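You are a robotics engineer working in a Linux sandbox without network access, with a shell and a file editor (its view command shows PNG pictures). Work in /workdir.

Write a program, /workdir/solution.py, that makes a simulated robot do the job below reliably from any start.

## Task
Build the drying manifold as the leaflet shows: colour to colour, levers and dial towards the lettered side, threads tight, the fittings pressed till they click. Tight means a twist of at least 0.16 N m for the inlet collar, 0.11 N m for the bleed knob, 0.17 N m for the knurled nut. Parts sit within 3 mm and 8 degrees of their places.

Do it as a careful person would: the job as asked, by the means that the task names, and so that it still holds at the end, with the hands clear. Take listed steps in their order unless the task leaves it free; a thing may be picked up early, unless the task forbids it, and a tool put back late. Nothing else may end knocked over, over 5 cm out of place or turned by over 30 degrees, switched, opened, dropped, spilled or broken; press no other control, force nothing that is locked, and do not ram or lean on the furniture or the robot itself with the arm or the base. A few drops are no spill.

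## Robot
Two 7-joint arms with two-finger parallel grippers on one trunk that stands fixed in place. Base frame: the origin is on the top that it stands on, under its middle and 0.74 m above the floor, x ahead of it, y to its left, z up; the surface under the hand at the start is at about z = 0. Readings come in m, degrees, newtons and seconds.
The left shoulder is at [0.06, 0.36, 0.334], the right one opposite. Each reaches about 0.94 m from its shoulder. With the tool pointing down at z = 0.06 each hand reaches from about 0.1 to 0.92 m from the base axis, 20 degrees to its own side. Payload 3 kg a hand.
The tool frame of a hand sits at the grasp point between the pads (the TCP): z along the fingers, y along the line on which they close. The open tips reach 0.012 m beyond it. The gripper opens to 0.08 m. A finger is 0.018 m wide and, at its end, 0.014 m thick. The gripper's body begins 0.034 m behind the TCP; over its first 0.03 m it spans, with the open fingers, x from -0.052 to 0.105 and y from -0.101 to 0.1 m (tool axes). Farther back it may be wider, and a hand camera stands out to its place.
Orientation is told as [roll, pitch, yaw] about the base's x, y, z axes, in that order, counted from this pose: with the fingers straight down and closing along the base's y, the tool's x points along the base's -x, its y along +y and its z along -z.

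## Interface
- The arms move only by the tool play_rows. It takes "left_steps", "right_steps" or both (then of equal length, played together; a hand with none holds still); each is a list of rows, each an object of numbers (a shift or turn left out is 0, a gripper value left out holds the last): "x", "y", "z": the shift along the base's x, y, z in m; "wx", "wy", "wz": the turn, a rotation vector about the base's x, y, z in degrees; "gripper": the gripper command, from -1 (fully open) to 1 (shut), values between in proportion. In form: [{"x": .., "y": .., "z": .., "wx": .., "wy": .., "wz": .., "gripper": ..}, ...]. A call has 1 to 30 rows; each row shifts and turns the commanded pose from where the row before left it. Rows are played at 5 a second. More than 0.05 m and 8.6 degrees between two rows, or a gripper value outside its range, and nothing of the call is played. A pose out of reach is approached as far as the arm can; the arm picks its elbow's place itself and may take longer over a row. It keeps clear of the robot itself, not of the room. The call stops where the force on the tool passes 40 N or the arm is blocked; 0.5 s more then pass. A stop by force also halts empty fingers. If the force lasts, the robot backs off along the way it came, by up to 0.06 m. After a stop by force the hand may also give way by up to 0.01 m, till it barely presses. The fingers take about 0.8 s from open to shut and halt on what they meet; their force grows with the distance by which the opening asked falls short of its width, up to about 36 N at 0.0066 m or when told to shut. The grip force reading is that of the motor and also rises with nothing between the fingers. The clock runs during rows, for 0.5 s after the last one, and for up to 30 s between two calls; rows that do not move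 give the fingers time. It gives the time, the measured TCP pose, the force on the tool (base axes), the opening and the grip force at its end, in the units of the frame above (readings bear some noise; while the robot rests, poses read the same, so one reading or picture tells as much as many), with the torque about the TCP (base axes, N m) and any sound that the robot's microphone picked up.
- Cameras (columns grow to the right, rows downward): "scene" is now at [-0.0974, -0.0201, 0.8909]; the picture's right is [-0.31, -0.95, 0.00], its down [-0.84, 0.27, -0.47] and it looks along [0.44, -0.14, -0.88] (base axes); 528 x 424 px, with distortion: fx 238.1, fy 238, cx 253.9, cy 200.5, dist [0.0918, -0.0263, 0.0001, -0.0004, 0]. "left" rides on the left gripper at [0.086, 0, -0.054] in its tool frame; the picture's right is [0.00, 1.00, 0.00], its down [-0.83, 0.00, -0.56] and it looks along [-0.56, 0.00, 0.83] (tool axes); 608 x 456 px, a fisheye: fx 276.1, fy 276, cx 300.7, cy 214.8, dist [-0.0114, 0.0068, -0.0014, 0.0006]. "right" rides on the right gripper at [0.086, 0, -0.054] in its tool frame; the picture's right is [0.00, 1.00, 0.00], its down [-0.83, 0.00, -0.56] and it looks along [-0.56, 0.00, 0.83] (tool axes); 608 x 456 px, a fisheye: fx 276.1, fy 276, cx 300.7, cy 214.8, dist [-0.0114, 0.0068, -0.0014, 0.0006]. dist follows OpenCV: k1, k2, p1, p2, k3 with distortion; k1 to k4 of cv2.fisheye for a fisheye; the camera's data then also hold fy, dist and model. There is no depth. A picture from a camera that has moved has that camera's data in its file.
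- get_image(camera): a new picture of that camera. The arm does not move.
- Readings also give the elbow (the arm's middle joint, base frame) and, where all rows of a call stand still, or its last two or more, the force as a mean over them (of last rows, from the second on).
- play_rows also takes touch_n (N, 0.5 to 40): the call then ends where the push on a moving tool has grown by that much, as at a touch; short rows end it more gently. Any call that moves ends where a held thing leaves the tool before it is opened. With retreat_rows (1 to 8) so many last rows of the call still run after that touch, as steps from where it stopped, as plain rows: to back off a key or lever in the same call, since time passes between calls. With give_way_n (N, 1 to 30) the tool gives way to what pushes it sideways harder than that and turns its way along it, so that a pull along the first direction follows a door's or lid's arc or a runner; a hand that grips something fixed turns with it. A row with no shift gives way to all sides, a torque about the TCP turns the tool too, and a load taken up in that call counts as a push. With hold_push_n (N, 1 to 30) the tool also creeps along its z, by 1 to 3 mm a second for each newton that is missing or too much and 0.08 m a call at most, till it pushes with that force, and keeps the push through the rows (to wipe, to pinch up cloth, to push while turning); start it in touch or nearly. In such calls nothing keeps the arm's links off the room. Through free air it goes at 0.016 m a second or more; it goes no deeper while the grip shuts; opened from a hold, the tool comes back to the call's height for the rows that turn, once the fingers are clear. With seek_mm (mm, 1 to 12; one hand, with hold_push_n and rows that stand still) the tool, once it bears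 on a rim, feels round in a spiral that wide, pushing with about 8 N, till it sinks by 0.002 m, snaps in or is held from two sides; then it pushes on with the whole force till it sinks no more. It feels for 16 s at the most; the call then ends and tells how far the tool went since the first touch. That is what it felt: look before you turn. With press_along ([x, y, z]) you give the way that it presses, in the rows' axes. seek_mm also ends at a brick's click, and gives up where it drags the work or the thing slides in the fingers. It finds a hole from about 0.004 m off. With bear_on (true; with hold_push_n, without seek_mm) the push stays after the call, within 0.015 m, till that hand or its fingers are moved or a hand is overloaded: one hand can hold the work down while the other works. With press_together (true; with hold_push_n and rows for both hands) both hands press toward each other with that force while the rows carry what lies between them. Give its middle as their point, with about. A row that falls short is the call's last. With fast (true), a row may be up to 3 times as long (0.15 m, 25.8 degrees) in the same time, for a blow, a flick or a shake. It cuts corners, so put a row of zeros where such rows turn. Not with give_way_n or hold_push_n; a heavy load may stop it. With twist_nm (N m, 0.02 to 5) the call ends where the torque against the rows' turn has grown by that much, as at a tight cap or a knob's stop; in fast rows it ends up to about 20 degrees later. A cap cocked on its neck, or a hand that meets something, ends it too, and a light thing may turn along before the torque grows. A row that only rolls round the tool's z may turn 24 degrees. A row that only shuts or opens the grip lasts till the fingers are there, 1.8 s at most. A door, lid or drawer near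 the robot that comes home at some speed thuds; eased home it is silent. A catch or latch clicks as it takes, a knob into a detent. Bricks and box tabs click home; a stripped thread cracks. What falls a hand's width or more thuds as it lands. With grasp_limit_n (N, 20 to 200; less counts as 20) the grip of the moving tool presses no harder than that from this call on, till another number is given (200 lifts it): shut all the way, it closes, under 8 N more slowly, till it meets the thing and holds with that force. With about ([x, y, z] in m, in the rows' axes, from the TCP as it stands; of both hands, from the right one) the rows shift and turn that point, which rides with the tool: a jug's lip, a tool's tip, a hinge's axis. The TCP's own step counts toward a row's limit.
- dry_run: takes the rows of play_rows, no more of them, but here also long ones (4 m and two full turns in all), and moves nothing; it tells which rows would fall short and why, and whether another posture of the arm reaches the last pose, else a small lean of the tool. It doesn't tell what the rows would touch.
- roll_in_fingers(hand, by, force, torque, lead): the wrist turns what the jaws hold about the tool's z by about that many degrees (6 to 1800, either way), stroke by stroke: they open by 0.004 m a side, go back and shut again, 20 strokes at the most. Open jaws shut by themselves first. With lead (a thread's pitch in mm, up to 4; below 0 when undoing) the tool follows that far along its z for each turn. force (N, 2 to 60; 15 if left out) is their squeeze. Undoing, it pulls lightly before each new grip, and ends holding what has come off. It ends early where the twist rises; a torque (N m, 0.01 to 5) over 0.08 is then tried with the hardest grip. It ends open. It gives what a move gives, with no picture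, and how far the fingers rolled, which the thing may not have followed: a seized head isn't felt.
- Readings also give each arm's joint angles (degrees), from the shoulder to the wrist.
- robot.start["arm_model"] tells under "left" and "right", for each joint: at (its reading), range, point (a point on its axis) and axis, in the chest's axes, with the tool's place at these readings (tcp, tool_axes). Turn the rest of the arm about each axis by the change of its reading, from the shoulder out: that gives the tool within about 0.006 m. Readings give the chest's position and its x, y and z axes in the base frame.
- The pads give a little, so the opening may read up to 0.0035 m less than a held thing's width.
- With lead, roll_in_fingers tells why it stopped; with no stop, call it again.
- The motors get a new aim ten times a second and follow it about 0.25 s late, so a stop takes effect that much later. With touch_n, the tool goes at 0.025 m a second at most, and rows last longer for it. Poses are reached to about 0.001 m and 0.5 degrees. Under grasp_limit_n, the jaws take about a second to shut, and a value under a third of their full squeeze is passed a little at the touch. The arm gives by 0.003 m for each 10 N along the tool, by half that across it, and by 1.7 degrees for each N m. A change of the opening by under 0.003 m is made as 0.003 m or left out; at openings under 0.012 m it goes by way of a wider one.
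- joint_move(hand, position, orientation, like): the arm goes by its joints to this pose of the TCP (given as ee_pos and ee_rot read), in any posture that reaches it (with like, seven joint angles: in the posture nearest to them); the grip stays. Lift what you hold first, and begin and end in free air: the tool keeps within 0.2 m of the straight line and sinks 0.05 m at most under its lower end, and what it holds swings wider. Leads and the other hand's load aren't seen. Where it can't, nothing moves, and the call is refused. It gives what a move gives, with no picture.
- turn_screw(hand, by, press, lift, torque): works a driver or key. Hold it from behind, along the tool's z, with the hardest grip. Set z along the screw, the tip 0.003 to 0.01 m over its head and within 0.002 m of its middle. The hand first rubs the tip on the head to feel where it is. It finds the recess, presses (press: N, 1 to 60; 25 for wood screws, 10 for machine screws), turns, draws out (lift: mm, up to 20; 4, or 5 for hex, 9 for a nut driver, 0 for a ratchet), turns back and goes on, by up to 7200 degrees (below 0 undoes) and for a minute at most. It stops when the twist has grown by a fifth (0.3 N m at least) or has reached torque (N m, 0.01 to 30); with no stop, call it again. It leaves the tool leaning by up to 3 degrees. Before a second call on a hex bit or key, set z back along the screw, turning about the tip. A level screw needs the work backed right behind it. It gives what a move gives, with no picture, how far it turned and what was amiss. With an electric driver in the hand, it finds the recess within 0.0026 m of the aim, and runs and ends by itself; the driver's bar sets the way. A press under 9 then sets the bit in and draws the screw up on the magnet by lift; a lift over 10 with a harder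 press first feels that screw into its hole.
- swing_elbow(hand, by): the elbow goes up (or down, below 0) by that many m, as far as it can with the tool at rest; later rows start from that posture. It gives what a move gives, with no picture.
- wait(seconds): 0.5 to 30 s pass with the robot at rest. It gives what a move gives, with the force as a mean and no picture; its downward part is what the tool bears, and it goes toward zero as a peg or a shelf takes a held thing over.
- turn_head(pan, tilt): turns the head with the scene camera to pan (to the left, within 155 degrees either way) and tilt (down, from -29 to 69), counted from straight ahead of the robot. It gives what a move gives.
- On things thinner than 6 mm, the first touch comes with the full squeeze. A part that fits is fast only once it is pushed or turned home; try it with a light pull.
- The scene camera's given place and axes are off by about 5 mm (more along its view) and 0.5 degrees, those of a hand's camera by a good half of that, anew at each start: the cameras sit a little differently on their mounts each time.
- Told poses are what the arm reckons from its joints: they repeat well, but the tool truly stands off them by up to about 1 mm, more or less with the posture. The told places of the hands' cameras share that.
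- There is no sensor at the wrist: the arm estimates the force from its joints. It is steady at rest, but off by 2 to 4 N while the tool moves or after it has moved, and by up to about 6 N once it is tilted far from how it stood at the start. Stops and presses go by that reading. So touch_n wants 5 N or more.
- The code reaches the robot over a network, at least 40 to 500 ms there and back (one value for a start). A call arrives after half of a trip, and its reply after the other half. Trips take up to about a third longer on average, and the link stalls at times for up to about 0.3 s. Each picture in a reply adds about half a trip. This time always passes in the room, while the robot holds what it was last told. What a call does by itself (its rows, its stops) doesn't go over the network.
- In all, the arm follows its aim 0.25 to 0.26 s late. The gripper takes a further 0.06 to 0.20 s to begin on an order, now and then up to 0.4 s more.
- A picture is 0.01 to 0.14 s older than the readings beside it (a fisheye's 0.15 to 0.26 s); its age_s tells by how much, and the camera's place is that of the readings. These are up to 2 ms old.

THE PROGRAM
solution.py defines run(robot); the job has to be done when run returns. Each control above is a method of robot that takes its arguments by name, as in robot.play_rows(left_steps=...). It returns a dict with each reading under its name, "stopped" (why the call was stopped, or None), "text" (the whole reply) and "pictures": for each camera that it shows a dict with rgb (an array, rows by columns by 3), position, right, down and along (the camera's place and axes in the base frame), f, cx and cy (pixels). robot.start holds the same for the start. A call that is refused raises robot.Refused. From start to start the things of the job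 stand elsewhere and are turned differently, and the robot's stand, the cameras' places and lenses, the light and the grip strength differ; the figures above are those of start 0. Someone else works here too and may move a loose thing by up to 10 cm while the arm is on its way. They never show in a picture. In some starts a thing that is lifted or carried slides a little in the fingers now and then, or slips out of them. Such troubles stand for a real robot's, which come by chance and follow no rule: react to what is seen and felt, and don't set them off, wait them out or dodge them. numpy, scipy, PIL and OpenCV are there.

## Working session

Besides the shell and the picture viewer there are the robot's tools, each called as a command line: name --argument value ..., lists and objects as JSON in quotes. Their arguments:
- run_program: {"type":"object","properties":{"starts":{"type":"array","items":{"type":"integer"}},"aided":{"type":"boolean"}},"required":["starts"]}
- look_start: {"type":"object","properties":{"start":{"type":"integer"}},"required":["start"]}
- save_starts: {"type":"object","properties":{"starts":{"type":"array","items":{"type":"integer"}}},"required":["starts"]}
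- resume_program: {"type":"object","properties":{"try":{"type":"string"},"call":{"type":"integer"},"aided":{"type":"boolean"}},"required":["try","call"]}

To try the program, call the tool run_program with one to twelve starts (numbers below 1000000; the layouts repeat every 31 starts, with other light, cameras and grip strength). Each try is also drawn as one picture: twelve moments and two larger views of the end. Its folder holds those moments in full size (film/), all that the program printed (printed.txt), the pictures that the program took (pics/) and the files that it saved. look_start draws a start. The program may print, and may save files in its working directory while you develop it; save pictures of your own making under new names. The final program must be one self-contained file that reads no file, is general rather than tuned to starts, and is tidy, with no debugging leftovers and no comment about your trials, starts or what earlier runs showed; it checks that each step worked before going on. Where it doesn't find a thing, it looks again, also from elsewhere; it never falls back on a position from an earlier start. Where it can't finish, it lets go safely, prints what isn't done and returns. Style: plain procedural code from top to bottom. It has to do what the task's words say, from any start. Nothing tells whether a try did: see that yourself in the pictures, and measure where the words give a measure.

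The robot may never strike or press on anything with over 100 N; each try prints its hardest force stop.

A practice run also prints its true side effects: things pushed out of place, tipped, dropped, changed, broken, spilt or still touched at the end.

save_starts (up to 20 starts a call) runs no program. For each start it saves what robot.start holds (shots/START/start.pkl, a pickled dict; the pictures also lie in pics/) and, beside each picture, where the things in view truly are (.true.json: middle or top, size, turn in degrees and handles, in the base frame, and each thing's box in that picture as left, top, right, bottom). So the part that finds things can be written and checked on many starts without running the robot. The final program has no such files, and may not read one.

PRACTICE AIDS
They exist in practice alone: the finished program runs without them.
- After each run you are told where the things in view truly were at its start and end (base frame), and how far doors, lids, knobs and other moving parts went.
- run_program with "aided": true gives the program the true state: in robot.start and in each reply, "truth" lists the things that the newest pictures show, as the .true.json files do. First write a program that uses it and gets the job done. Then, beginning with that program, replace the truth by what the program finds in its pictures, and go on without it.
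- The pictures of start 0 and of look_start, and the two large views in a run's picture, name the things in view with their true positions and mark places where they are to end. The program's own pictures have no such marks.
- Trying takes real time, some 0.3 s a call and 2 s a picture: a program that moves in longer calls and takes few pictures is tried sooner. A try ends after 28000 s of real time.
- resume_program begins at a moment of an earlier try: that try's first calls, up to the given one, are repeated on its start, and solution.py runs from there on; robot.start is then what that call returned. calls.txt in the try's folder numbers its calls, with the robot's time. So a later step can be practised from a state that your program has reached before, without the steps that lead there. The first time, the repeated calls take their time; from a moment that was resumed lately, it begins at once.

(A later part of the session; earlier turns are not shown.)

```bash
cd /workdir; for s in 8 11 12 9 0 2 5 14 10; do echo "--- $s"; grep -h "^pinch" runs/018_start$s/log.txt | sort -t a -k2 -n | awk '{printf "%s | ", $0} NR%2==0 {print ""}'; echo; done | sed 's/  */ /g' | cut -c1-220; ls runs | grep 018
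```

```text
--- 8
pinch a14 off-16 w23 [18.7 18.7 18.7 18.7] 0.64 [-3. -1.9 -0.5] | pinch a18 off4 w34 [26.4 26.4 26.4 26.4] 0.64 [ 2. 2.1 -0.5] | 
pinch a18 off9 w32 [26.4 26.4 26.4 26.4] 0.60 [ 1. 3.1 -0.5] | pinch a27 off0 w36 [26.2 26.2 26.2 26.2] 0.59 [-5. -1.9 -0.5] | 
pinch a37 off-0 w41 [0. 0. 0.] 0.62 [ 0.5 0.1 -0.5] | pinch a38 off9 w36 [18.9 18.9 18.9 18.9] 0.62 [ 9. -4.9 -0.3] | 
pinch a44 off-9 w41 [39.6 39.6 39.6 39.6] 0.66 [-1. 0.1 -0.5] | pinch a44 off9 w40 [18.7 18.7 18.7 18.7] 0.65 [-2. 9.1 -0.5] | 
pinch a54 off4 w48 [36.1 36.1 36.1 36.1] 0.63 [-2. -2.9 -0.5] | pinch a55 off4 w48 [35.9 35.9 35.9 35.9] 0.64 [ 2. 6.1 -0.5] | 
pinch a61 off9 w50 [10.6 10.6 10.6 10.6] 0.67 [14. -3.9 -0.5] | pinch a62 off0 w49 [18.5 18.5 18.5 18.5] 0.62 [ -9. -15.9 -0.5] | 
pinch a74 off4 w50 [48.6 48.6 48.6 48.6] 0.66 [ 0. 2.1 -0.5] | pinch a77 off9 w50 [48.6 48.6 48.6 48.6] 0.68 [ 1. -0.9 -0.5] | 
pinch a82 off0 w50 [48.4 48.4 48.4 48.4] 0.65 [ 2. 0.1 -0.5] | pinch a83 off-16 w35 [0. 0. 0.] 0.66 [ 0.7 0.9 -0.5] | 
pinch a88 off-16 w36 [0. 0. 0.] 0.63 [-0.1 -0.2 -0.5] | pinch a88 off0 w49 [47.5 47.5 47.5 47.5] 0.59 [ 1. 0.1 -0.5] | 
pinch a88 off16 w48 [0. 0. 0.] 0.73 [-4.8 20.5 -0.5] | pinch a99 off4 w50 [48.2 48.2 48.2 48.2] 0.68 [ 0. 0.1 -0.5] | 
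pinch a100 off9 w49 [0. 0. 0.] 0.54 [ 8.8 28.1 -0.5] | pinch a104 off-9 w50 [48.6 48.6 48.6 48.6] 0.65 [ 0. 0.1 -0.5] | 
pinch a113 off16 w36 [0. 0. 0.] 0.72 [ 30.3 -31.6 -0.5] | pinch a115 off-9 w49 [48. 48. 48. 48.] 0.63 [ 1. 1.1 -0.5] | 
pinch a119 off-16 w39 [10.8 10.8 10.8 10.8] 0.63 [11. -8.9 -0.5] | pinch a128 off-4 w46 [35.9 35.9 35.9 35.9] 0.66 [ 0. 4.1 -0.5] | 
pinch a135 off-9 w39 [18.9 18.9 18.9 18.9] 0.62 [-7. 4.1 -0.5] | pinch a143 off0 w41 [38.7 38.7 38.7 38.7] 0.64 [ 0. 1.1 -0.5] | 
pinch a143 off9 w40 [38.7 38.7 38.7 38.7] 0.64 [ 0. 2.1 -0.5] | pinch a146 off-4 w37 [35.4 35.4 35.4 26.4] 0.59 [-8. -5.9 -0.5] | 
pinch a147 off9 w39 [18.9 18.9 18.9 18.9] 0.66 [ 7. 17.1 -0.5] | pinch a150 off9 w29 [18.7 18.7 18.7 18.7] 0.69 [-3. -8.9 -0.5] | 
pinch a163 off-4 w33 [26.4 26.4 26.4 26.4] 0.61 [-3. 4.1 -0.4] | pinch a165 off-9 w33 [26.2 26.2 26.2 26.2] 0.63 [-1. -0.9 -0.5] | 
pinch a174 off-4 w31 [26.4 26.4 26.4 26.4] 0.60 [-1. 0.1 -0.5] | pinch a174 off16 w29 [18.5 18.5 18.5 18.5] 0.69 [-6. 5.1 -0.4] | 
pinch a178 off9 w29 [0. 0. 0.] 0.70 [ 0.5 0.2 -0.5] | pinch a179 off-4 w29 [0. 0. 0.] 0.66 [-0.3 -0.2 -0.3] | 
pinch a179 off-4 w29 [26.4 26.4 26.4 26.4] 0.63 [ 0. -0.9 -0.5] | pinch a179 off0 w29 [26.4 26.4 26.4 26.4] 0.66 [ 1. 1.1 -0.5] | 

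--- 11
pinch a0 off-4 w29 [26.6 26.6 26.6 26.6] 0.56 [-0.6 0.7 -0.5] | pinch a0 off0 w29 [26.6 26.6 26.6 26.6] 0.65 [ 1.4 -0.3 -0.5] | 
pinch a1 off4 w29 [26.3 26.3 26.3 26.3] 0.62 [ 0.4 -0.3 -0.5] | pinch a2 off4 w29 [26.3 26.3 26.3 26.3] 0.65 [-0.6 -0.3 -0.5] | 
pinch a3 off-4 w30 [26.6 26.6 26.6 26.6] 0.60 [-0.6 -0.3 -0.5] | pinch a4 off9 w29 [26.3 26.3 26.3 26.3] 0.64 [ 0.4 0.7 -0.5] | 
pinch a10 off-9 w32 [0. 0. 0.] 0.72 [ 0.7 1.1 -0.5] | pinch a10 off0 w31 [26.3 26.3 26.3 26.3] 0.57 [-0.6 -1.3 -0.5] | 
pinch a11 off-0 w31 [26.3 26.3 26.3 26.3] 0.61 [-0.6 1.7 -0.5] | pinch a12 off0 w32 [26.6 26.6 26.6 26.6] 0.61 [ 0.4 1.7 -0.5] | 
pinch a14 off-0 w32 [19.2 19.2 19.2 19.2] 0.45 [-1.6 3.7 4.5] | pinch a15 off-0 w33 [26.3 26.3 26.3 26.3] 0.67 [ 0.4 2.7 -0.5] | 
pinch a15 off-4 w34 [26.6 26.6 26.6 26.6] 0.60 [-1.6 -1.3 -0.5] | pinch a15 off4 w33 [27. 27. 27. 27.] 0.64 [-2.6 3.7 0.5] | 
pinch a15 off9 w32 [25.9 25.9 25.9 25.9] 0.66 [ 1.4 -0.3 -0.5] | pinch a15 off9 w33 [26.3 26.3 26.3 26.3] 0.65 [-2.6 1.7 -0.5] | 
pinch a16 off-4 w31 [25.9 25.9 25.9 25.9] 0.67 [ 2.4 5.7 -0.5] | pinch a16 off9 w34 [26.3 26.3 26.3 26.3] 0.60 [-1.6 2.7 -0.5] | 
pinch a23 off0 w36 [26.3 26.3 26.3 26.3] 0.60 [ 3.4 -4.3 -0.5] | pinch a24 off-4 w33 [26.6 26.6 26.6 26.6] 0.58 [-1.6 4.7 -0.5] | 
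pinch a29 off-0 w36 [27. 27. 27. 27.] 0.59 [-2.6 6.7 -0.5] | pinch a29 off-16 w26 [19.2 19.2 19.2 19.2] 0.53 [-2.6 -5.3 -0.5] | 
pinch a29 off4 w37 [35.2 35.2 35.2 35.2] 0.63 [ 0.4 2.7 -0.5] | pinch a30 off16 w37 [19.6 19.6 19.6 19.6] 0.61 [ 6.4 4.7 -0.5] | 
pinch a30 off9 w37 [35.2 35.2 35.2 35.2] 0.67 [ 0.4 0.7 -0.5] | pinch a31 off16 w38 [27.4 27.4 27.4 27.4] 0.66 [ 6.4 -1.3 -0.5] | 
pinch a41 off0 w37 [36.3 36.3 36.3 36.3] 0.63 [ 0.4 -0.3 -0.5] | pinch a42 off4 w39 [36.3 36.3 36.3 36.3] 0.64 [-0.6 0.7 -0.5] | 
pinch a44 off4 w40 [36.3 36.3 36.3 36.3] 0.66 [-0.6 0.7 -0.5] | pinch a45 off0 w40 [37. 37. 37. 37.] 0.64 [ 0.4 -0.3 -0.5] | 
pinch a45 off4 w41 [35.9 35.9 35.9 35.9] 0.66 [ 0.4 -0.3 -0.5] | pinch a48 off-9 w36 [19.2 19.2 19.2 19.2] 0.67 [-0.6 13.7 -0.5] | 
pinch a49 off-16 w26 [0. 0. 0.] 0.64 [ 0.2 16.9 -0.5] | pinch a49 off4 w43 [26.6 26.6 26.6 26.6] 0.64 [ 4.4 -8.3 -0.5] | 
pinch a51 off-16 w37 [0. 0. 0.] 0.62 [-15.3 -2.3 0.5] | pinch a60 off-4 w42 [39.2 39.2 39.2 39.2] 0.66 [-0.6 1.7 -0.5] | 
pinch a60 off4 w49 [47.4 47.4 47.4 47.4] 0.67 [ 1.4 -0.3 -0.5] | pinch a61 off-4 w42 [38.9 38.9 38.9 38.9] 0.64 [ 2.4 1.7 -0.5] | 
pinch a64 off0 w49 [40.3 40.3 40.3 40.3] 0.67 [ 8.4 -3.3 -0.5] | pinch a65 off9 w49 [48.1 48.1 48.1 48.1] 0.67 [-1.6 0.7 -0.3] | 
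pinch a74 off-4 w50 [48.8 48.8 48.8 48.8] 0.67 [-0.6 22.7 -0.5] | pinch a75 off4 w50 [48.8 48.8 48.8 48.8] 0.69 [ 0.4 0.7 -0.5] | 
pinch a76 off-4 w51 [48.8 48.8 48.8 48.8] 0.70 [ 0.4 0.7 -0.5] | pinch a82 off16 w49 [47.7 47.7 47.7 47.7] 0.72 [ 1.4 -0.3 -0.5] | 
pinch a88 off9 w49 [47.7 47.7 47.7 47.7] 0.71 [ 0.4 0.7 -0.5] | pinch a89 off-0 w48 [47.7 47.7 47.7 47.7] 0.72 [ 2.4 0.7 -0.5] | 
pinch a89 off-0 w49 [47.7 47.7 47.7 47.7] 0.71 [ 3.4 6.7 -0.5] | pinch a89 off16 w44 [34.4 34.4 34.4 34.4] 0.64 [ 3.4 -0.3 -0.5] | 
pinch a90 off0 w48 [47.7 47.7 47.7 47.7] 0.72 [ 0.4 0.7 -0.5] | pinch a92 off-9 w49 [47.7 47.7 47.7 47.7] 0.70 [-0.6 -0.3 -0.5] | 
pinch a93 off4 w49 [47.7 47.7 47.7 47.7] 0.66 [ 0.4 0.7 -0.5] | pinch a102 off-4 w51 [48.8 48.8 48.8 48.8] 0.62 [ 0.4 0.7 -0.5] | 
pinch a103 off-0 w50 [48.8 48.8 48.8 48.8] 0.71 [ 1.4 1.7 -0.5] | pinch a103 off-16 w47 [39.2 39.2 39.2 39.2] 0.69 [ 0.4 2.7 -0.5] | 
pinch a105 off-4 w50 [48.8 48.8 48.8 48.8] 0.70 [ 0.4 -0.3 -0.5] | pinch a112 off4 w50 [38.9 38.9 38.9 38.9] 0.65 [ 1.4 4.7 -0.5] | 
pinch a118 off-4 w49 [47.7 47.7 47.7 47.7] 0.69 [-0.6 0.7 -0.5] | pinch a119 off-0 w49 [18.9 18.9 18.9 18.9] 0.61 [ 6.4 17.7 0.5] | 
pinch a119 off9 w39 [38.9 38.9 38.9 38.9] 0.69 [ 0.4 0.7 -0.5] | pinch a120 off-16 w44 [42.9 42.9 42.9 42.9] 0.61 [ 0.4 -0.3 -0.5] | 
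pinch a120 off9 w41 [31.1 31.1 31.1 31.1] 0.66 [-3.6 1.7 -0.5] | pinch a121 off9 w39 [0. 0. 0.] 0.69 [15.6 35.6 -0.5] | 
pinch a122 off9 w41 [0. 0. 0.] 0.67 [17.9 24.8 -0.5] | pinch a123 off-0 w46 [40. 40. 40. 40.] 0.65 [-1.6 2.7 -0.5] | 
pinch a127 off9 w37 [19.2 19.2 19.2 19.2] 0.68 [ 3.4 -12.3 -0.5] | pinch a129 off-9 w43 [19.6 19.6 19.6 19.6] 0.64 [-5.6 -0.3 -0.5] | 
pinch a130 off-4 w44 [27.4 27.4 27.4 27.4] 0.68 [-4.6 6.7 -0.5] | pinch a132 off-9 w42 [19.6 19.6 19.6 19.2] 0.60 [ 6.4 -3.3 -0.5] | 
pinch a134 off0 w42 [40. 40. 40. 40.] 0.64 [ 0.4 0.7 -0.5] | pinch a135 off-4 w42 [36.3 36.3 36.3 36.3] 0.67 [ 0.4 1.7 -0.5] | 
pinch a147 off16 w26 [19.6 19.6 19.6 19.6] 0.60 [ 3.4 5.7 -0.5] | pinch a150 off-4 w36 [34.8 34.8 34.8 34.8] 0.69 [ 1.4 -0.3 -0.5] | 
pinch a150 off-9 w34 [27. 27. 27. 27.] 0.61 [ 1.4 -5.3 -0.5] | pinch a150 off16 w25 [19.2 19.2 19.2 19.2] 0.60 [ 5.4 2.7 -0.5] | 
pinch a151 off-16 w38 [26.6 26.6 26.6 26.6] 0.62 [-4.6 1.7 -0. ] | pinch a151 off4 w34 [26.6 26.6 26.6 26.6] 0.63 [ 2.4 5.7 -0.5] | 
pinch a151 off4 w40 [26.6 26.6 26.6 26.6] 0.60 [-0.6 -3.3 -0.5] | pinch a151 off9 w37 [18.9 18.9 18.9 18.9] 0.62 [-13.6 9.7 -0.5] | 
pinch a152 off4 w34 [27.4 27.4 27.4 27.4] 0.65 [ 1.4 4.7 -0.5] | pinch a161 off16 w31 [0. 0. 0.] 0.72 [-9.7 18.8 -0.5] | 
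pinch a162 off9 w31 [28.1 28.1 28.1 28.1] 0.71 [ 0.4 0.7 -0.5] | pinch a163 off-9 w34 [26.3 26.3 26.3 26.3] 0.58 [ 0.4 -2.3 -0.5] | 
pinch a163 off4 w35 [27. 27. 27. 27.] 0.57 [-2.6 2.7 0.5] | pinch a163 off9 w33 [26.3 26.3 26.3 26.3] 0.63 [-3.6 1.7 -0.5] | 
pinch a165 off-4 w32 [26.3 26.3 26.3 26.3] 0.59 [-0.6 -2.3 -0.5] | pinch a166 off-9 w32 [26.6 26.6 26.6 26.6] 0.61 [ 0.4 -4.3 -0.5] | 
pinch a170 off4 w30 [26.3 26.3 26.3 26.3] 0.61 [ 2.4 -0.3 -0.5] | pinch a173 off0 w30 [26.6 26.6 26.6 26.6] 0.56 [ 1.4 0.7 -0.5] | 
pinch a174 off-0 w31 [26.6 26.6 26.6 26.6] 0.55 [ 0.4 1.7 -0.5] | pinch a174 off-9 w30 [25.9 25.9 25.9 25.9] 0.59 [ 1.4 -0.3 -0.5] | 
pinch a176 off0 w29 [26.6 26.6 26.6 26.6] 0.61 [ 0.4 -0.3 -0.5] | pinch a176 off4 w30 [26.3 26.3 26.3 26.3] 0.66 [ 0.4 1.7 -0.5] | 
pinch a178 off-9 w29 [26.3 26.3 26.3 26.3] 0.61 [ 0.4 -1.3 -0.5] | pinch a178 off9 w29 [26.3 26.3 26.3 26.3] 0.64 [ 0.4 0.7 -0.5] | 
pinch a179 off-0 w29 [26.6 26.6 26.6 26.6] 0.61 [ 1.4 0.7 -0.5] | pinch a179 off-4 w29 [26.3 26.3 26.3 26.3] 0.61 [ 1.4 -0.3 -0.5] | 
pinch a180 off-9 w29 [26.6 26.6 26.6 26.6] 0.63 [ 0.4 0.7 -0.5] | pinch a180 off9 w29 [26.6 26.6 26.6 26.6] 0.66 [ 1.4 0.7 -0.5] | 

--- 12
pinch a2 off4 w29 [0. 0. 0.] 0.52 [-0.3 -1.6 -0.5] | pinch a92 off16 w36 [34.3 34.3 34.3 34.3] 0.53 [-0.4 -1.2 -0.5] | 
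pinch a106 off16 w35 [31.2 31.2 31.2 31.2] 0.53 [ 0.6 -0.2 -0.5] | pinch a107 off16 w29 [0. 0. 0.] 0.58 [16.2 -2.7 -0.5] | 
pinch a120 off-4 w49 [47.2 47.2 47.2 47.2] 0.41 [-1.4 -2.2 -0.5] | pinch a121 off4 w41 [39.8 39.8 39.8 39.8] 0.43 [-5.4 -6.2 -0.5] | 
pinch a122 off4 w40 [38.6 38.6 38.6 38.6] 0.51 [ 0.6 -3.2 -0.5] | pinch a125 off-4 w48 [26.9 26.9 26.9 26.9] 0.50 [-11.4 -5.2 0.5] | 
pinch a133 off-0 w38 [37.4 37.4 37.4 37.4] 0.49 [ 1.6 -3.2 -0.5] | pinch a135 off-0 w39 [37.4 37.4 37.4 37.4] 0.38 [-1.4 -1.2 2.5] | 
pinch a135 off4 w38 [18.7 18.7 18.7 18.7] 0.48 [ 10.6 -13.2 -0.5] | pinch a135 off9 w42 [39.8 39.8 39.8 39.8] 0.44 [-0.4 -3.2 -0.5] | 
pinch a136 off-4 w40 [36.3 36.3 36.3 36.3] 0.48 [-0.4 -0.2 -0.5] | pinch a136 off-9 w39 [19.5 19.5 19.5 19.1] 0.47 [-8.4 -5.2 -0.5] | 
pinch a144 off4 w41 [39. 39. 39. 39.] 0.41 [ 0.6 -2.2 -0.5] | pinch a147 off9 w31 [18.7 18.7 18.7 18.7] 0.47 [ 5.6 -10.2 -0.5] | 
pinch a148 off0 w41 [26.1 26.1 26.1 26.1] 0.46 [-8.4 -3.2 -0.5] | pinch a150 off-9 w37 [26.1 26.1 26.1 26.1] 0.49 [-7.4 -4.2 -0.5] | 
pinch a150 off-9 w37 [35.1 35.1 35.1 35.1] 0.52 [-0.4 -1.2 -0.5] | pinch a150 off9 w38 [26.9 26.9 26.9 26.9] 0.44 [-0.4 7.8 0.5] | 
pinch a151 off-0 w36 [26.5 26.5 26.5 26.5] 0.50 [ 7.6 2.8 -0.5] | pinch a151 off-0 w36 [26.5 26.5 26.5 26.5] 0.50 [ 7.6 2.8 -0.5] | 
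pinch a151 off-4 w37 [26.5 26.5 26.5 26.5] 0.46 [-7.4 -6.2 -0.5] | pinch a151 off16 w26 [19.1 18.7 18.7 18.7] 0.55 [-6.4 4.8 -0.5] | 
pinch a151 off9 w29 [18.7 18.7 18.7 18.7] 0.49 [12.6 -5.2 -0.5] | pinch a151 off9 w38 [26.5 26.5 26.5 26.5] 0.46 [-1.4 5.8 -0.5] | 
pinch a159 off4 w33 [26.5 26.5 26.5 26.5] 0.54 [ 2.6 -2.2 -0.5] | pinch a159 off4 w37 [26.9 26.9 26.9 26.9] 0.44 [-0.4 0.8 -0.5] | 
pinch a162 off-0 w34 [26.5 26.5 26.5 26.5] 0.49 [ 2.6 -0.2 -0.5] | pinch a163 off0 w34 [26.5 26.5 26.5 26.5] 0.59 [ 1.6 -1.2 -0.5] | 
pinch a164 off-4 w33 [26.1 26.1 26.1 26.1] 0.51 [-3.4 -5.2 -0.5] | pinch a164 off-4 w33 [26.1 26.1 26.1 26.1] 0.60 [ 1.6 -0.2 -0.5] | 
pinch a164 off-9 w32 [25.7 25.7 25.7 25.7] 0.58 [ 0.6 0.8 -0.5] | pinch a164 off0 w34 [26.9 26.9 26.9 26.9] 0.50 [-3.4 -5.2 0.5] | 
pinch a164 off0 w34 [26.9 26.9 26.9 26.9] 0.52 [ 0.6 -0.2 -0.5] | pinch a164 off4 w34 [26.5 26.5 26.5 26.5] 0.51 [-4.4 -3.2 -0.5] | 
pinch a164 off4 w35 [26.5 26.5 26.5 26.5] 0.50 [-3.4 -0.2 -0.5] | pinch a164 off9 w34 [26.9 26.9 26.9 26.9] 0.47 [-0.4 0.8 -0.5] | 
pinch a165 off-0 w34 [26.5 26.5 26.5 26.5] 0.45 [-4.4 -3.2 -0.5] | pinch a165 off-16 w29 [27.7 27.7 27.7 27.7] 0.59 [-1.4 -1.2 -0.5] | 
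pinch a165 off-4 w34 [26.5 26.5 26.5 26.5] 0.36 [-2.4 -2.2 -0.5] | pinch a165 off-4 w34 [26.5 26.5 26.5 26.5] 0.46 [-4.4 -5.2 -0.5] | 
pinch a165 off-4 w34 [26.5 26.5 26.5 26.5] 0.51 [-1.4 -4.2 -0.5] | pinch a165 off-9 w33 [26.5 26.5 26.5 26.5] 0.50 [-5.4 -4.2 -0.5] | 
pinch a165 off0 w33 [26.1 26.1 26.1 26.1] 0.53 [-5.4 -0.2 -0.5] | pinch a165 off0 w34 [26.5 26.5 26.5 26.5] 0.56 [ 0.6 -3.2 -0.5] | 
pinch a165 off0 w34 [26.9 26.5 26.5 26.5] 0.48 [-6.4 2.8 -0.5] | pinch a165 off0 w34 [26.9 26.9 26.9 26.5] 0.42 [ 1.6 0.8 -0.5] | 
pinch a165 off4 w32 [26.5 26.5 26.5 26.5] 0.51 [ 0.6 -2.2 -0.5] | pinch a165 off4 w34 [26.5 26.5 26.5 26.5] 0.46 [-5.4 -4.2 -0.5] | 
pinch a165 off4 w34 [26.5 26.5 26.5 26.5] 0.50 [-4.4 -2.2 -0.5] | pinch a165 off4 w35 [26.5 26.5 26.5 26.5] 0.49 [-4.4 -4.2 -0.5] | 
pinch a165 off9 w30 [27.3 27.3 27.3 27.3] 0.54 [-1.4 -1.2 -0. ] | pinch a166 off-4 w33 [26.5 26.5 26.5 26.5] 0.43 [-4.4 -5.2 -0.5] | 
pinch a166 off-4 w33 [26.5 26.5 26.5 26.5] 0.56 [ 1.6 0.8 -0.5] | pinch a166 off16 w31 [18.7 18.3 18.3 18.3] 0.47 [-2.4 2.8 -0.5] | 
pinch a166 off4 w34 [26.5 26.5 26.5 26.5] 0.50 [-2.4 -0.2 -0.5] | pinch a167 off-4 w33 [26.5 26.5 26.5 26.5] 0.56 [-0.4 -0.2 -0.5] | 
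pinch a167 off-4 w33 [26.5 26.5 26.5 26.5] 0.57 [-2.4 -0.2 -0.5] | pinch a167 off16 w23 [18.3 18.3 18.3 18.3] 0.45 [ 5.6 -6.2 -0.5] | 
pinch a167 off4 w31 [26.5 26.5 26.5 26.5] 0.54 [-2.4 -3.2 -0.5] | pinch a169 off-9 w32 [26.1 26.1 26.1 26.1] 0.51 [-5.4 -3.2 -0.5] | 
pinch a171 off-4 w32 [26.5 26.5 26.5 26.5] 0.50 [-0.4 -3.2 -0.5] | pinch a173 off-4 w31 [26.5 26.5 26.5 26.5] 0.49 [-0.4 -2.2 -0.5] | 
pinch a173 off4 w31 [26.5 26.5 26.5 26.5] 0.56 [-0.4 -1.2 -0.5] | pinch a174 off16 w30 [18.7 18.7 18.7 18.7] 0.44 [-2.4 1.8 -0.5] | 
pinch a178 off-0 w29 [26.5 26.5 26.5 26.5] 0.53 [-3.4 -2.2 -0.5] | pinch a178 off4 w29 [26.5 26.5 26.5 26.5] 0.52 [-1.4 -3.2 -0.5] | 
pinch a179 off-0 w29 [26.5 26.5 26.5 26.5] 0.51 [ 1.6 -1.2 -0.5] | pinch a179 off-0 w29 [26.5 26.5 26.5 26.5] 0.54 [-0.4 -0.2 -0.5] | 
pinch a179 off-4 w29 [26.5 26.5 26.5 26.5] 0.51 [-2.4 -2.2 -0.5] | pinch a179 off0 w29 [26.5 26.5 26.5 26.5] 0.59 [-0.4 -1.2 -0.5] | 
pinch a179 off9 w29 [26.1 26.1 26.1 26.1] 0.50 [-0.4 -1.2 -0.5] | pinch a179 off9 w29 [26.5 26.5 26.5 26.5] 0.50 [-3.4 -1.2 -0.5] | 
pinch a179 off9 w29 [26.5 26.5 26.5 26.5] 0.55 [-1.4 0.8 -0.5] | pinch a179 off9 w29 [26.5 26.5 26.5 26.5] 0.56 [-0.4 -0.2 -0.5] | 
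pinch a180 off-9 w29 [26.5 26.5 26.5 26.5] 0.47 [ 1.6 -0.2 -0.5] | pinch a180 off4 w29 [26.5 26.5 26.5 26.5] 0.51 [-1.4 -3.2 -0.5] | 
pinch a180 off4 w29 [26.5 26.5 26.5 26.5] 0.55 [-1.4 -1.2 -0.5] | pinch a180 off9 w29 [26.1 26.1 26.1 26.1] 0.45 [-1.4 -3.2 -0.5] | 
pinch a180 off9 w29 [26.5 26.5 26.5 26.5] 0.44 [-1.4 -3.2 -0.5] | pinch a180 off9 w29 [26.5 26.5 26.5 26.5] 0.51 [-1.4 -2.2 -0.5] | 

--- 9
pinch a13 off-4 w33 [26.5 26.5 26.5 26.2] 0.48 [ 2.6 -1.5 -0.5] | pinch a13 off4 w32 [26.9 26.9 26.9 26.9] 0.49 [ 0.6 1.5 -0.5] | 
pinch a14 off-9 w32 [26.5 26.5 26.5 26.5] 0.52 [-0.4 -3.5 -0.5] | pinch a14 off9 w32 [26.9 26.9 26.9 26.9] 0.40 [ 2.6 -2.5 -0.5] | 
pinch a28 off-9 w30 [27.5 27.5 27.5 27.5] 0.42 [ 1.6 1.5 -0.5] | pinch a35 off0 w40 [38.4 38.4 38.4 38.4] 0.47 [ 0.6 0.5 -0.5] | 
pinch a41 off4 w41 [27.9 27.9 27.9 27.9] 0.53 [ 5.6 -6.5 -0.5] | pinch a46 off-0 w39 [37.1 37.1 37.1 37.1] 0.48 [ 0.6 -0.5 -0.5] | 
pinch a48 off16 w45 [0. 0. 0.] 0.72 [ 35.6 -23.4 -0.5] | pinch a52 off-0 w41 [39.4 39.4 39.4 39.4] 0.48 [-0.4 1.5 -0.5] | 
< truncated lines 123-143 >
... pinch a152 off-4 w36 [34.7 34.7 34.7 34.7] 0.45 [-0.4 1.5 -0.5] | 
pinch a153 off-9 w36 [34.3 34.3 34.3 34.3] 0.49 [-0.4 0.5 -0.5] | pinch a153 off0 w38 [26.2 26.2 26.2 26.2] 0.47 [-4.4 -2.5 -0.5] | 
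pinch a156 off0 w38 [26.2 26.2 26.2 26.2] 0.50 [-5.4 -3.5 -0.5] | pinch a159 off0 w34 [26.2 26.2 26.2 26.2] 0.51 [-3.4 5.5 -0.3] | 
pinch a160 off4 w36 [26.9 26.9 26.9 26.9] 0.46 [-4.4 0.5 0.5] | pinch a162 off-16 w31 [26.5 26.5 26.5 26.5] 0.53 [-4.4 0.5 -0.5] | 
pinch a163 off0 w35 [22.4 18.7 18.7 18.7] 0.45 [-0.4 2.5 -0.5] | pinch a163 off16 w31 [18.4 18.4 18.4 18.4] 0.45 [ 2.6 4.5 -0.5] | 
pinch a164 off-0 w34 [26.2 26.2 26.2 26.2] 0.49 [ 0.6 4.5 -0.5] | pinch a164 off16 w23 [18.7 18.7 18.7 18.7] 0.46 [ 5.6 -1.5 -0.5] | 
pinch a165 off-4 w34 [26.5 26.5 26.5 26.5] 0.42 [-1.4 2.5 -0.5] | pinch a165 off-9 w33 [26.5 26.5 26.5 26.5] 0.51 [-1.4 -3.5 -0.5] | 
pinch a165 off0 w33 [26.5 26.5 26.5 26.5] 0.51 [ 1.6 0.5 -0.5] | pinch a166 off-4 w33 [26.2 26.2 26.2 26.2] 0.48 [ 1.6 0.5 -0.5] | 
pinch a166 off4 w34 [26.2 26.2 26.2 26.2] 0.46 [-2.4 0.5 -0.5] | pinch a166 off9 w32 [26.9 26.9 26.9 26.9] 0.53 [-0.4 8.5 -0.5] | 
pinch a167 off16 w23 [18.7 18.7 18.7 18.7] 0.48 [ 4.6 -0.5 -0.5] | pinch a168 off-0 w33 [26.5 26.5 26.5 26.5] 0.53 [-1.4 -1.5 -0.5] | 
pinch a169 off0 w32 [26.5 26.5 26.5 26.5] 0.48 [ 0.6 1.5 -0.5] | pinch a171 off4 w30 [26.2 26.2 26.2 26.2] 0.45 [ 3.6 0.5 -0.5] | 
pinch a176 off-0 w30 [26.2 26.2 26.2 26.2] 0.51 [ 0.6 1.5 -0.5] | pinch a176 off-9 w29 [25.8 25.8 25.8 25.8] 0.48 [-0.4 -1.5 -0.5] | 
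pinch a177 off-9 w30 [26.5 26.5 26.5 26.5] 0.49 [ 0.6 -1.5 -0.5] | pinch a178 off-16 w29 [26.5 26.5 26.5 26.5] 0.43 [ 0.6 1.5 -0.5] | 
pinch a179 off-9 w29 [25.8 25.8 25.8 25.8] 0.52 [ 0.6 -0.5 -0.5] | pinch a179 off4 w29 [26.2 26.2 26.2 26.2] 0.45 [ 0.6 -1.5 -0.5] | 
pinch a180 off-9 w29 [26.2 26.2 26.2 26.2] 0.51 [-1.4 0.5 -0.5] | 
--- 0
pinch a1 off4 w18 [15.4 15.4 15.4 15.4] 0.48 [ 0. -0. 0.6] | pinch a8 off0 w19 [15.7 15.7 15.7 15.7] 0.51 [ 4. -4. 0.6] | 
pinch a15 off4 w20 [15.7 15.7 15.7 15.7] 0.50 [0. 1. 0.6] | pinch a16 off4 w19 [15.7 15.7 15.7 15.7] 0.49 [-1. -2. 0.6] | 
pinch a17 off-0 w20 [15.7 15.7 15.7 15.7] 0.50 [3. 2. 0.6] | pinch a23 off-4 w22 [15.7 15.7 15.7 15.7] 0.51 [ 1. -1. 0.6] | 
pinch a26 off0 w22 [0. 0. 0.] 0.52 [-0. -0.2 0.6] | pinch a29 off-16 w23 [10.1 10.1 10.1 10.1] 0.47 [-3. 2. -0.4] | 
pinch a30 off-0 w24 [18.9 18.9 18.9 18.9] 0.51 [ 0. -2. -0.4] | pinch a35 off-9 w30 [15.7 15.7 15.7 15.7] 0.49 [-1. 7. 0.9] | 
pinch a36 off9 w25 [15.7 15.7 15.7 15.7] 0.52 [-4. 3. 0.6] | pinch a43 off0 w33 [15.7 15.4 15.4 15.4] 0.53 [ 0. -9. 0.6] | 
pinch a46 off4 w32 [15.4 15.4 15.4 15.4] 0.49 [ 3. -2. -0.4] | pinch a49 off4 w33 [15.7 15.7 15.7 15.7] 0.50 [ 3. -5. 0.6] | 
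pinch a58 off-9 w35 [33.3 33.3 33.3 33.3] 0.54 [ 1. -0. -0.4] | pinch a59 off-16 w31 [9.1 9.1 9.1 9.1] 0.51 [18. -3. 0.6] | 
pinch a68 off9 w37 [8.8 8.8 8.8 8.8] 0.52 [-15. 2. 0.6] | pinch a73 off4 w47 [44.8 44.8 44.8 44.8] 0.57 [ 1. -0. -0.4] | 
pinch a78 off9 w48 [0. 0. 0.] 0.00 [-170.1 -10.5 -8.4] | pinch a82 off0 w47 [45.1 45.1 45.1 45.1] 0.57 [1. 1. 0.6] | 
pinch a82 off4 w47 [45.1 45.1 45.1 45.1] 0.56 [0. 1. 0.8] | pinch a100 off-4 w48 [45.5 45.5 45.5 45.5] 0.52 [ 0. -0. 0.6] | 
pinch a150 off9 w27 [15.7 15.7 15.7 15.7] 0.48 [ 2. 3. -0.4] | pinch a162 off0 w20 [15.7 15.7 15.7 15.7] 0.42 [ 0. -1. 0.1] | 

--- 2
pinch a1 off-4 w18 [15.7 15.7 15.7 15.7] 0.40 [-1.5 0.6 -0.4] | pinch a1 off-9 w18 [15.7 15.7 15.7 15.7] 0.48 [-0.5 0.6 0.6] | 
pinch a8 off4 w19 [15.9 15.9 15.9 15.7] 0.47 [-0.5 -1.4 -0.4] | pinch a15 off0 w19 [18.1 18.1 18.1 17.8] 0.39 [ 3.5 4.6 -0.4] | 
pinch a16 off-0 w20 [15.4 15.4 15.4 15.4] 0.42 [ 0.5 -1.4 -0.4] | pinch a24 off0 w21 [18.9 18.9 18.9 18.9] 0.37 [ 0.5 -0.4 -0.4] | 
pinch a26 off-16 w23 [9.7 9.7 9.7 9.7] 0.44 [ -1.5 -10.4 0.6] | pinch a29 off-0 w23 [18.9 18.9 18.9 18.9] 0.46 [-1.5 0.6 -0.4] | 
pinch a30 off0 w22 [18.9 18.9 18.9 18.9] 0.40 [-1.5 0.6 -0.4] | pinch a33 off16 w20 [8.4 8.4 8.4 8.4] 0.41 [-8.5 -8.4 0.6] | 
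pinch a48 off4 w32 [18.9 18.9 18.9 15.9] 0.42 [ 7.5 -2.4 -0.4] | pinch a61 off0 w46 [15.9 15.9 15.9 15.9] 0.49 [-10.5 -0.4 0.6] | 
pinch a64 off-4 w47 [10. 10. 10. 10.] 0.36 [ 4.5 -14.4 -0.4] | pinch a75 off9 w44 [26.7 26.7 26.7 26.7] 0.43 [-5.5 -1.4 -0.4] | 
pinch a93 off-4 w47 [44.8 44.8 44.8 44.8] 0.40 [1.5 1.6 0.6] | pinch a105 off0 w47 [45.1 45.1 45.1 45.1] 0.48 [ 0.5 -0.4 -0.4] | 
pinch a139 off4 w31 [15.7 15.7 15.7 15.7] 0.34 [-3.5 1.6 0.6] | pinch a175 off-4 w17 [15.7 15.7 15.7 15.7] 0.37 [-0.5 0.6 -0.4] | 
pinch a175 off0 w17 [0. 0. 0.] 0.57 [-0.8 -0.6 -0.4] | pinch a176 off-0 w17 [15.9 15.9 15.9 15.9] 0.45 [0.5 0.6 0.6] | 

--- 5
pinch a1 off-9 w17 [15.8 15.8 15.8 15.8] 0.45 [-0.3 0.1 0.6] | pinch a6 off-16 w17 [10.2 10.2 10.2 10.2] 0.47 [-2.3 0.1 -0.4] | 
pinch a6 off16 w16 [8.6 8.6 8.6 8.6] 0.50 [1.7 0.1 0.6] | pinch a11 off-16 w18 [10.4 10.4 10.4 10.4] 0.47 [-1.3 0.1 1.1] | 
pinch a12 off9 w18 [16. 16. 16. 16.] 0.46 [ 0.7 0.1 -0.4] | pinch a14 off-9 w20 [16. 16. 16. 16.] 0.50 [-0.3 0.1 0.6] | 
pinch a15 off-4 w19 [16. 16. 16. 15.8] 0.53 [-4.3 1.1 0.6] | pinch a15 off0 w19 [15.6 15.6 15.6 15.6] 0.47 [-1.3 -0.9 0.6] | 
pinch a15 off4 w19 [15.6 15.6 15.6 15.6] 0.46 [-3.3 -0.9 -0.4] | pinch a16 off-9 w21 [16.4 16.4 16.4 15.8] 0.46 [-3.3 0.1 0.6] | 
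pinch a16 off9 w19 [16.2 16.2 16.2 16.2] 0.49 [1.7 1.1 0.9] | pinch a18 off-9 w21 [16. 16. 16. 16.] 0.45 [-1.3 -2.9 -0.4] | 
pinch a19 off4 w20 [16. 16. 16. 16.] 0.48 [-0.3 4.1 0.6] | pinch a20 off16 w18 [8.4 8.4 8.4 8.4] 0.49 [ 0.7 -3.9 0.6] | 
pinch a22 off-9 w24 [15.6 15.6 15.6 15.6] 0.48 [ 0.7 -3.9 0.6] | pinch a27 off9 w23 [8.8 8.8 8.8 8.8] 0.49 [ 1.7 -9.9 -0.4] | 
pinch a29 off-0 w23 [15.6 15.6 15.6 15.6] 0.53 [-0.3 -0.9 0.6] | pinch a31 off-9 w27 [15.6 15.6 15.6 15.6] 0.45 [ 2.7 -2.9 0.6] | 
pinch a31 off4 w24 [16. 16. 16. 16.] 0.48 [1.7 4.1 0.6] | pinch a32 off-0 w25 [18.8 18.8 18.8 18.8] 0.51 [0.7 2.1 0.4] | 
pinch a33 off9 w24 [8.6 8.6 8.6 8.6] 0.47 [-10.3 9.1 0.6] | pinch a39 off16 w22 [8.6 8.6 8.6 8.6] 0.53 [-8.3 7.1 0.6] | 
pinch a43 off-0 w33 [15.8 15.8 15.8 15.6] 0.51 [0.7 3.1 0.6] | pinch a45 off-4 w36 [16. 15.8 15.8 15.8] 0.50 [2.7 2.1 0.6] | 
pinch a45 off4 w31 [15.6 15.6 15.6 15.6] 0.51 [-4.3 -0.9 0.6] | pinch a47 off-4 w36 [16. 16. 15.8 15.8] 0.52 [ 3.7 -3.9 -0.4] | 
pinch a52 off4 w35 [15.6 15.6 15.6 0. ] 0.45 [-10.3 50.5 -0.4] | pinch a58 off-4 w45 [32. 32. 32. 15.6] 0.51 [ 1.7 -2.9 -0.4] | 
pinch a58 off-9 w35 [33.6 33.6 33.6 33.6] 0.46 [-2.3 0.1 0.6] | pinch a59 off-4 w45 [10.4 10.4 10.4 10.4] 0.49 [-10.3 3.1 -0.4] | 
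pinch a60 off-9 w37 [33.8 33.8 33.8 33.8] 0.46 [-1.3 0.1 0.6] | pinch a60 off16 w23 [0. 0. 0.] 0.50 [ 9.5 20.4 0.6] | 
pinch a63 off4 w44 [8.4 8.4 8.4 8.4] 0.53 [17.7 -7.9 0.6] | pinch a64 off16 w24 [0. 0. 0.] 0.53 [-21.4 34. 0.6] | 
pinch a65 off9 w35 [27.2 27.2 27.2 27.2] 0.58 [1.7 1.1 0.6] | pinch a68 off-4 w47 [44. 44. 44. 44.] 0.55 [ 0.7 0.1 -0.4] | 
pinch a68 off9 w37 [9.2 9.2 9.2 9. ] 0.50 [ 14.7 -10.9 0.6] | pinch a70 off0 w46 [45.2 45.2 45.2 45.2] 0.51 [ 0.7 0.1 -0.4] | 
pinch a73 off-0 w47 [45.2 45.2 45.2 45.2] 0.48 [-0.3 1.1 -0.4] | pinch a73 off-9 w47 [33.8 33.8 33.8 15.6] 0.51 [14.7 4.1 -0.4] | 
pinch a74 off-9 w47 [9.4 9.4 9.4 9.4] 0.51 [-18.3 -3.9 -0.4] | pinch a75 off-0 w47 [45.2 45.2 45.2 45.2] 0.43 [0.7 1.1 0.6] | 
pinch a75 off4 w47 [44.8 44.8 44.8 44.8] 0.51 [2.7 1.1 0.6] | pinch a76 off-0 w47 [45.2 45.2 45.2 45.2] 0.43 [ 0.7 0.1 -0.4] | 
pinch a76 off4 w48 [45.2 45.2 45.2 45.2] 0.63 [-0.8 1. -0.4] | pinch a76 off9 w48 [26.8 26.8 26.8 26.8] 0.59 [ 5.7 5.1 -0.4] | 
pinch a77 off-4 w48 [45.2 45.2 45.2 45.2] 0.48 [-0.3 1.1 -0.4] | pinch a89 off9 w46 [45.2 45.2 45.2 45.2] 0.52 [ 0.7 -0.9 -0.4] | 
pinch a89 off9 w47 [0. 0. 0.] 0.62 [ 0.8 -0.3 -0.4] | pinch a89 off9 w47 [45.4 45.4 45.4 45.2] 0.60 [-0.8 -2. 0.6] | 
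pinch a90 off-9 w47 [45.2 45.2 45.2 45.2] 0.60 [-0.3 1.1 -0.2] | pinch a91 off-4 w47 [45.2 45.2 45.2 45.2] 0.52 [-0.3 1.1 -0.4] | 
pinch a91 off0 w47 [0. 0. 0.] 0.62 [-0.4 -0.5 0.6] | pinch a96 off-4 w47 [45.2 45.2 45.2 45.2] 0.49 [-2.3 6.1 0.6] | 
pinch a98 off-0 w47 [45.2 45.2 45.2 45.2] 0.53 [1.2 1. 0.6] | pinch a104 off4 w47 [45.2 45.2 45.2 45.2] 0.54 [-0.8 1. 0.6] | 
pinch a109 off4 w47 [44.6 44.4 44.4 44.4] 0.49 [-0.8 1. 0.6] | pinch a109 off9 w44 [0. 0. 0.] 0.65 [ 0.9 -0.1 -0.4] | 
pinch a113 off-4 w47 [26.4 26.4 26.4 26.4] 0.54 [-6.3 -4.9 0.6] | pinch a115 off4 w46 [10.2 10.2 10.2 10.2] 0.54 [-13.3 0.1 0.6] | 
pinch a119 off0 w45 [19. 19. 19. 19.] 0.37 [-1.3 -1.9 0.6] | pinch a120 off-4 w41 [15. 15. 15. 8.8] 0.48 [12.7 -9.9 0.6] | 
pinch a122 off-4 w39 [16.4 16.4 16.4 16.4] 0.46 [ 0.7 -7.9 0.6] | pinch a132 off9 w34 [16. 16. 16. 16.] 0.48 [ 3.7 -5.9 0.6] | 
pinch a133 off4 w36 [16. 16. 16. 16.] 0.46 [-2.3 -1.9 -0.4] | pinch a135 off4 w34 [15.6 15.6 15.6 15.6] 0.48 [-1.8 -2. 0.6] | 
pinch a143 off-9 w26 [8.8 8.8 8.8 8.8] 0.50 [10.7 -2.9 0.6] | pinch a149 off-4 w25 [15.6 15.6 15.6 15.6] 0.53 [-6.3 1.1 0.6] | 
pinch a149 off16 w24 [10. 10. 10. 10.] 0.52 [-8.3 -5.9 0.6] | pinch a149 off16 w25 [10. 10. 10. 10.] 0.48 [-4.8 7. 0.6] | 
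pinch a155 off-4 w22 [15.6 15.6 15.6 15.6] 0.45 [ 5.2 -4. 0.6] | pinch a156 off-9 w22 [16. 16. 16. 16.] 0.44 [ 0.2 -1. 0.6] | 
pinch a156 off0 w22 [18.8 18.8 18.8 18.8] 0.48 [-2.8 -1. 0.6] | pinch a160 off-4 w20 [18.2 18.2 18.2 15.6] 0.48 [0.2 3. 0.4] | 
pinch a162 off0 w19 [18.4 18.4 18.4 18.2] 0.54 [-1.3 0.1 0.6] | pinch a162 off0 w20 [18.4 18.4 18.4 18.4] 0.47 [-0.3 2.1 0.6] | 
pinch a164 off-16 w18 [8.4 8.4 8.4 8.4] 0.47 [-3.8 5. -0.4] | pinch a164 off9 w20 [16.4 16.4 16.4 16.4] 0.51 [-0.8 2. -0.4] | 
pinch a165 off-9 w19 [16. 16. 16. 16.] 0.55 [-0.3 2.1 0.6] | pinch a165 off16 w20 [0. 0. 0.] 0.60 [-0.7 0. -0.4] | 
pinch a166 off0 w20 [15.6 15.6 15.6 15.6] 0.52 [-3.3 1.1 0.6] | pinch a166 off4 w19 [15.6 15.6 15.6 15.6] 0.44 [4.2 2. 0.6] | 
pinch a167 off4 w20 [16. 16. 16. 16.] 0.50 [ 4.2 -1. -0.4] | 
--- 14
pinch a23 off-0 w23 [0. 0. 0.] 0.53 [ 5.1 5.7 -8.9] | pinch a29 off16 w22 [0. 0. 0.] 0.46 [ -9.4 -11.3 -8.9] | 
pinch a32 off-9 w25 [0. 0. 0.] 0.51 [-2.4 5.8 -8.9] | pinch a35 off-0 w26 [22.7 22.7 22.7 22.7] 0.42 [-2.9 5.7 -8.9] | 
pinch a35 off-0 w26 [23. 23. 23. 23.] 0.53 [-0.9 -2.3 -8.9] | pinch a45 off9 w30 [28.4 28.4 28.4 28.4] 0.46 [ 5.1 1.7 -8.9] | 
pinch a47 off9 w31 [0. 0. 0.] 0.45 [ 0.7 2.2 -8.9] | pinch a54 off4 w32 [0. 0. 0.] 0.58 [-4.8 6.1 -8.9] | 
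pinch a58 off9 w32 [29.5 29.5 29.5 29.5] 0.53 [ 5.1 0.7 -8.9] | pinch a61 off-0 w32 [14.8 0. 0. ] 0.50 [-20.2 25.9 -8.9] | 
pinch a80 off-9 w29 [14.4 14.4 14.4 14.4] 0.53 [-4.9 9.7 -8.9] | pinch a101 off4 w30 [27. 27. 27. 27.] 0.49 [-2.9 -0.3 -8.9] | 
pinch a119 off-16 w27 [0. 0. 0.] 0.73 [-0.5 -0.4 0.1] | pinch a122 off-4 w32 [29.9 29.9 29.9 29.9] 0.50 [-13.9 -19.3 -8.9] | 
pinch a133 off0 w31 [18.4 18.4 18.4 18.4] 0.45 [-6.9 -0.3 -8.9] | pinch a149 off-0 w25 [18.4 18.4 18.4 18.4] 0.48 [-0.9 -3.3 -8.9] | 
pinch a150 off-0 w25 [22.3 22.3 22.3 22.3] 0.49 [-1.9 -9.3 -8.9] | pinch a158 off-4 w23 [18.4 18.4 18.4 18.4] 0.47 [-4.9 -5.3 -8.9] | 
pinch a172 off-4 w22 [18.4 18.4 18.4 18.4] 0.44 [-1.9 -2.3 -8.9] | pinch a177 off-4 w21 [18.4 18.4 18.4 18.4] 0.44 [ -0.9 -10.3 -8.9] | 

--- 10
pinch a0 off-16 w37 [0. 0. 0.] 0.52 [-12.3 9.6 0.1] | pinch a1 off-4 w39 [38.9 38.9 38.9 38.9] 0.45 [-0.4 0.4 -0.1] | 
pinch a3 off-4 w39 [38.8 38.8 38.8 38.8] 0.38 [ 0.6 0.4 -0.1] | pinch a3 off16 w37 [14.8 14.8 14.8 14.8] 0.46 [11.6 -2.6 -0.1] | 
pinch a7 off-4 w41 [38.7 38.7 38.7 38.7] 0.50 [-0.4 1.4 -0.1] | pinch a7 off4 w41 [38.6 38.6 38.6 38.6] 0.45 [-0.4 0.4 -0.1] | 
pinch a9 off0 w40 [38.7 38.7 38.7 38.7] 0.43 [ 1.6 -0.6 -0.1] | pinch a10 off-4 w41 [38.6 38.6 38.6 38.6] 0.41 [-0.4 0.4 -0. ] | 
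pinch a11 off9 w41 [38.6 38.6 38.6 38.6] 0.39 [ 0.6 0.4 -0.1] | pinch a13 off-4 w41 [38.7 38.7 38.7 38.7] 0.40 [ 0.6 0.4 -0.1] | 
pinch a14 off-4 w40 [38.8 38.8 38.8 38.8] 0.41 [ 0.6 0.4 -0.1] | pinch a14 off4 w39 [38.7 38.7 38.7 38.7] 0.40 [-0.4 0.4 -0.1] | 
pinch a14 off4 w39 [38.8 38.8 38.8 38.7] 0.39 [ 0.6 0.4 -0.1] | pinch a15 off-0 w41 [38.7 38.7 38.7 38.7] 0.38 [-0.4 0.4 -0.1] | 
pinch a15 off9 w40 [38.8 38.8 38.8 38.8] 0.41 [ 0.6 0.4 -0.1] | pinch a18 off-0 w41 [38.9 38.9 38.9 38.9] 0.42 [ 0.6 0.4 -0.1] | 
pinch a19 off16 w38 [36.2 36.2 36.2 36.2] 0.49 [-0.4 -0.6 -0.1] | pinch a22 off-4 w41 [38.7 38.7 38.7 38.7] 0.48 [ 0.6 0.4 -0.1] | 
pinch a25 off16 w39 [14.8 14.8 14.8 14.8] 0.42 [ 9.6 -6.6 -0.1] | pinch a26 off4 w40 [38.7 38.7 38.6 38.6] 0.49 [ 0.6 0.4 -0.1] | 
pinch a27 off-4 w40 [38.7 38.7 38.7 38.7] 0.44 [-0.4 0.4 -0.1] | pinch a27 off4 w40 [38.7 38.7 38.7 38.7] 0.44 [ 0.6 0.4 -0.1] | 
pinch a30 off4 w41 [38.7 38.7 38.7 38.7] 0.49 [ 1.6 -0.6 -0.1] | pinch a32 off-16 w38 [0. 0. 0.] 0.48 [-11.4 -8.2 -0.1] | 
pinch a32 off4 w40 [38.8 38.7 38.7 38.7] 0.45 [ 0.6 1.4 -0.1] | pinch a33 off4 w40 [38.8 38.8 38.8 38.8] 0.44 [-0.4 0.4 -0.1] | 
pinch a37 off0 w40 [38.9 38.9 38.9 38.9] 0.46 [ 0.6 0.4 -0.1] | pinch a38 off-0 w40 [38.9 38.9 38.9 38.9] 0.45 [ 0.6 0.4 -0.1] | 
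pinch a44 off0 w40 [38.7 38.7 38.7 38.7] 0.53 [ 0.6 0.4 -0.1] | pinch a46 off-0 w40 [38.7 38.7 38.7 12. ] 0.57 [ 8.6 1.4 -0.1] | 
pinch a46 off-9 w41 [38.6 38.6 38.6 38.6] 0.63 [ 1.6 0.4 -0.1] | pinch a52 off9 w52 [38.8 38.8 38.8 38.8] 0.46 [-7.4 -1.6 -0.1] | 
pinch a53 off4 w50 [38.7 38.7 38.7 38.7] 0.62 [-5.4 1.4 -0.1] | pinch a56 off0 w47 [38.7 38.7 38.7 38.7] 0.50 [-4.4 3.4 -0.1] | 
pinch a66 off16 w62 [14.8 14.8 14.8 14.8] 0.48 [14.6 -3.6 0.1] | pinch a68 off-9 w41 [38.6 38.6 38.6 38.6] 0.58 [-0.4 1.4 -0.1] | 
pinch a69 off16 w63 [0. 0. 0.] 0.61 [-0.4 0.9 -0.1] | pinch a75 off-9 w51 [38.5 38.5 38.5 38.5] 0.59 [-3.4 2.4 -0.1] | 
pinch a75 off16 w64 [61.9 61.9 61.8 61.8] 0.60 [ 0.6 0.4 -0.1] | pinch a88 off-9 w65 [64.1 64.1 64.1 64.1] 0.54 [ 0.6 0.4 -0.1] | 
pinch a88 off0 w65 [64.1 64.1 64.1 64.1] 0.55 [-0.4 0.4 -0.1] | pinch a92 off0 w66 [64.1 64.1 64.1 64.1] 0.63 [ 0.6 0.4 -0.1] | 
pinch a108 off-9 w65 [62.6 62.6 62.6 62.6] 0.65 [-0.4 0.4 -0.1] | pinch a120 off0 w50 [38.7 38.7 38.7 38.7] 0.62 [-4.4 -1.6 -0.1] | 
pinch a134 off0 w41 [38.7 38.7 38.7 38.7] 0.53 [-0.4 1.4 -0.1] | pinch a135 off-0 w40 [38.7 38.7 38.7 38.7] 0.58 [-0.4 1.4 -0.1] | 
pinch a139 off9 w41 [38.7 38.7 38.7 38.7] 0.58 [-0.4 -0.6 -0.1] | pinch a149 off4 w40 [38.8 38.8 38.8 38.8] 0.60 [-0.4 0.4 -0.1] | 
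pinch a150 off16 w38 [35.4 35.4 35.4 35.4] 0.58 [ 0.6 0.4 -0.1] | pinch a150 off9 w40 [38.8 38.8 38.8 38.6] 0.56 [-0.4 0.4 -0.1] | 
pinch a153 off-4 w40 [38.7 38.7 38.7 38.7] 0.51 [ 0.6 1.4 -0.1] | pinch a153 off-4 w40 [38.7 38.7 38.7 38.7] 0.53 [-0.4 -0.6 -0.1] | 
pinch a160 off-4 w40 [38.9 38.9 38.9 38.9] 0.56 [ 0.6 0.4 -0.1] | pinch a164 off4 w40 [38.8 38.8 38.7 38.7] 0.54 [-0.4 1.4 -0.1] | 
pinch a165 off-9 w40 [38.7 38.7 38.7 38.7] 0.52 [-0.4 0.4 -0.1] | pinch a166 off4 w41 [0. 0. 0.] 0.63 [ 0.6 0.4 -0.1] | 
pinch a169 off-9 w41 [38.6 38.6 38.6 38.6] 0.63 [ 0.6 0.4 -0.1] | pinch a176 off4 w41 [0. 0. 0.] 0.64 [ 0.4 0.8 -0.1] | 

018_start0
018_start10
018_start11
018_start12
018_start14
018_start2
018_start3
018_start5
018_start8
018_start9
```

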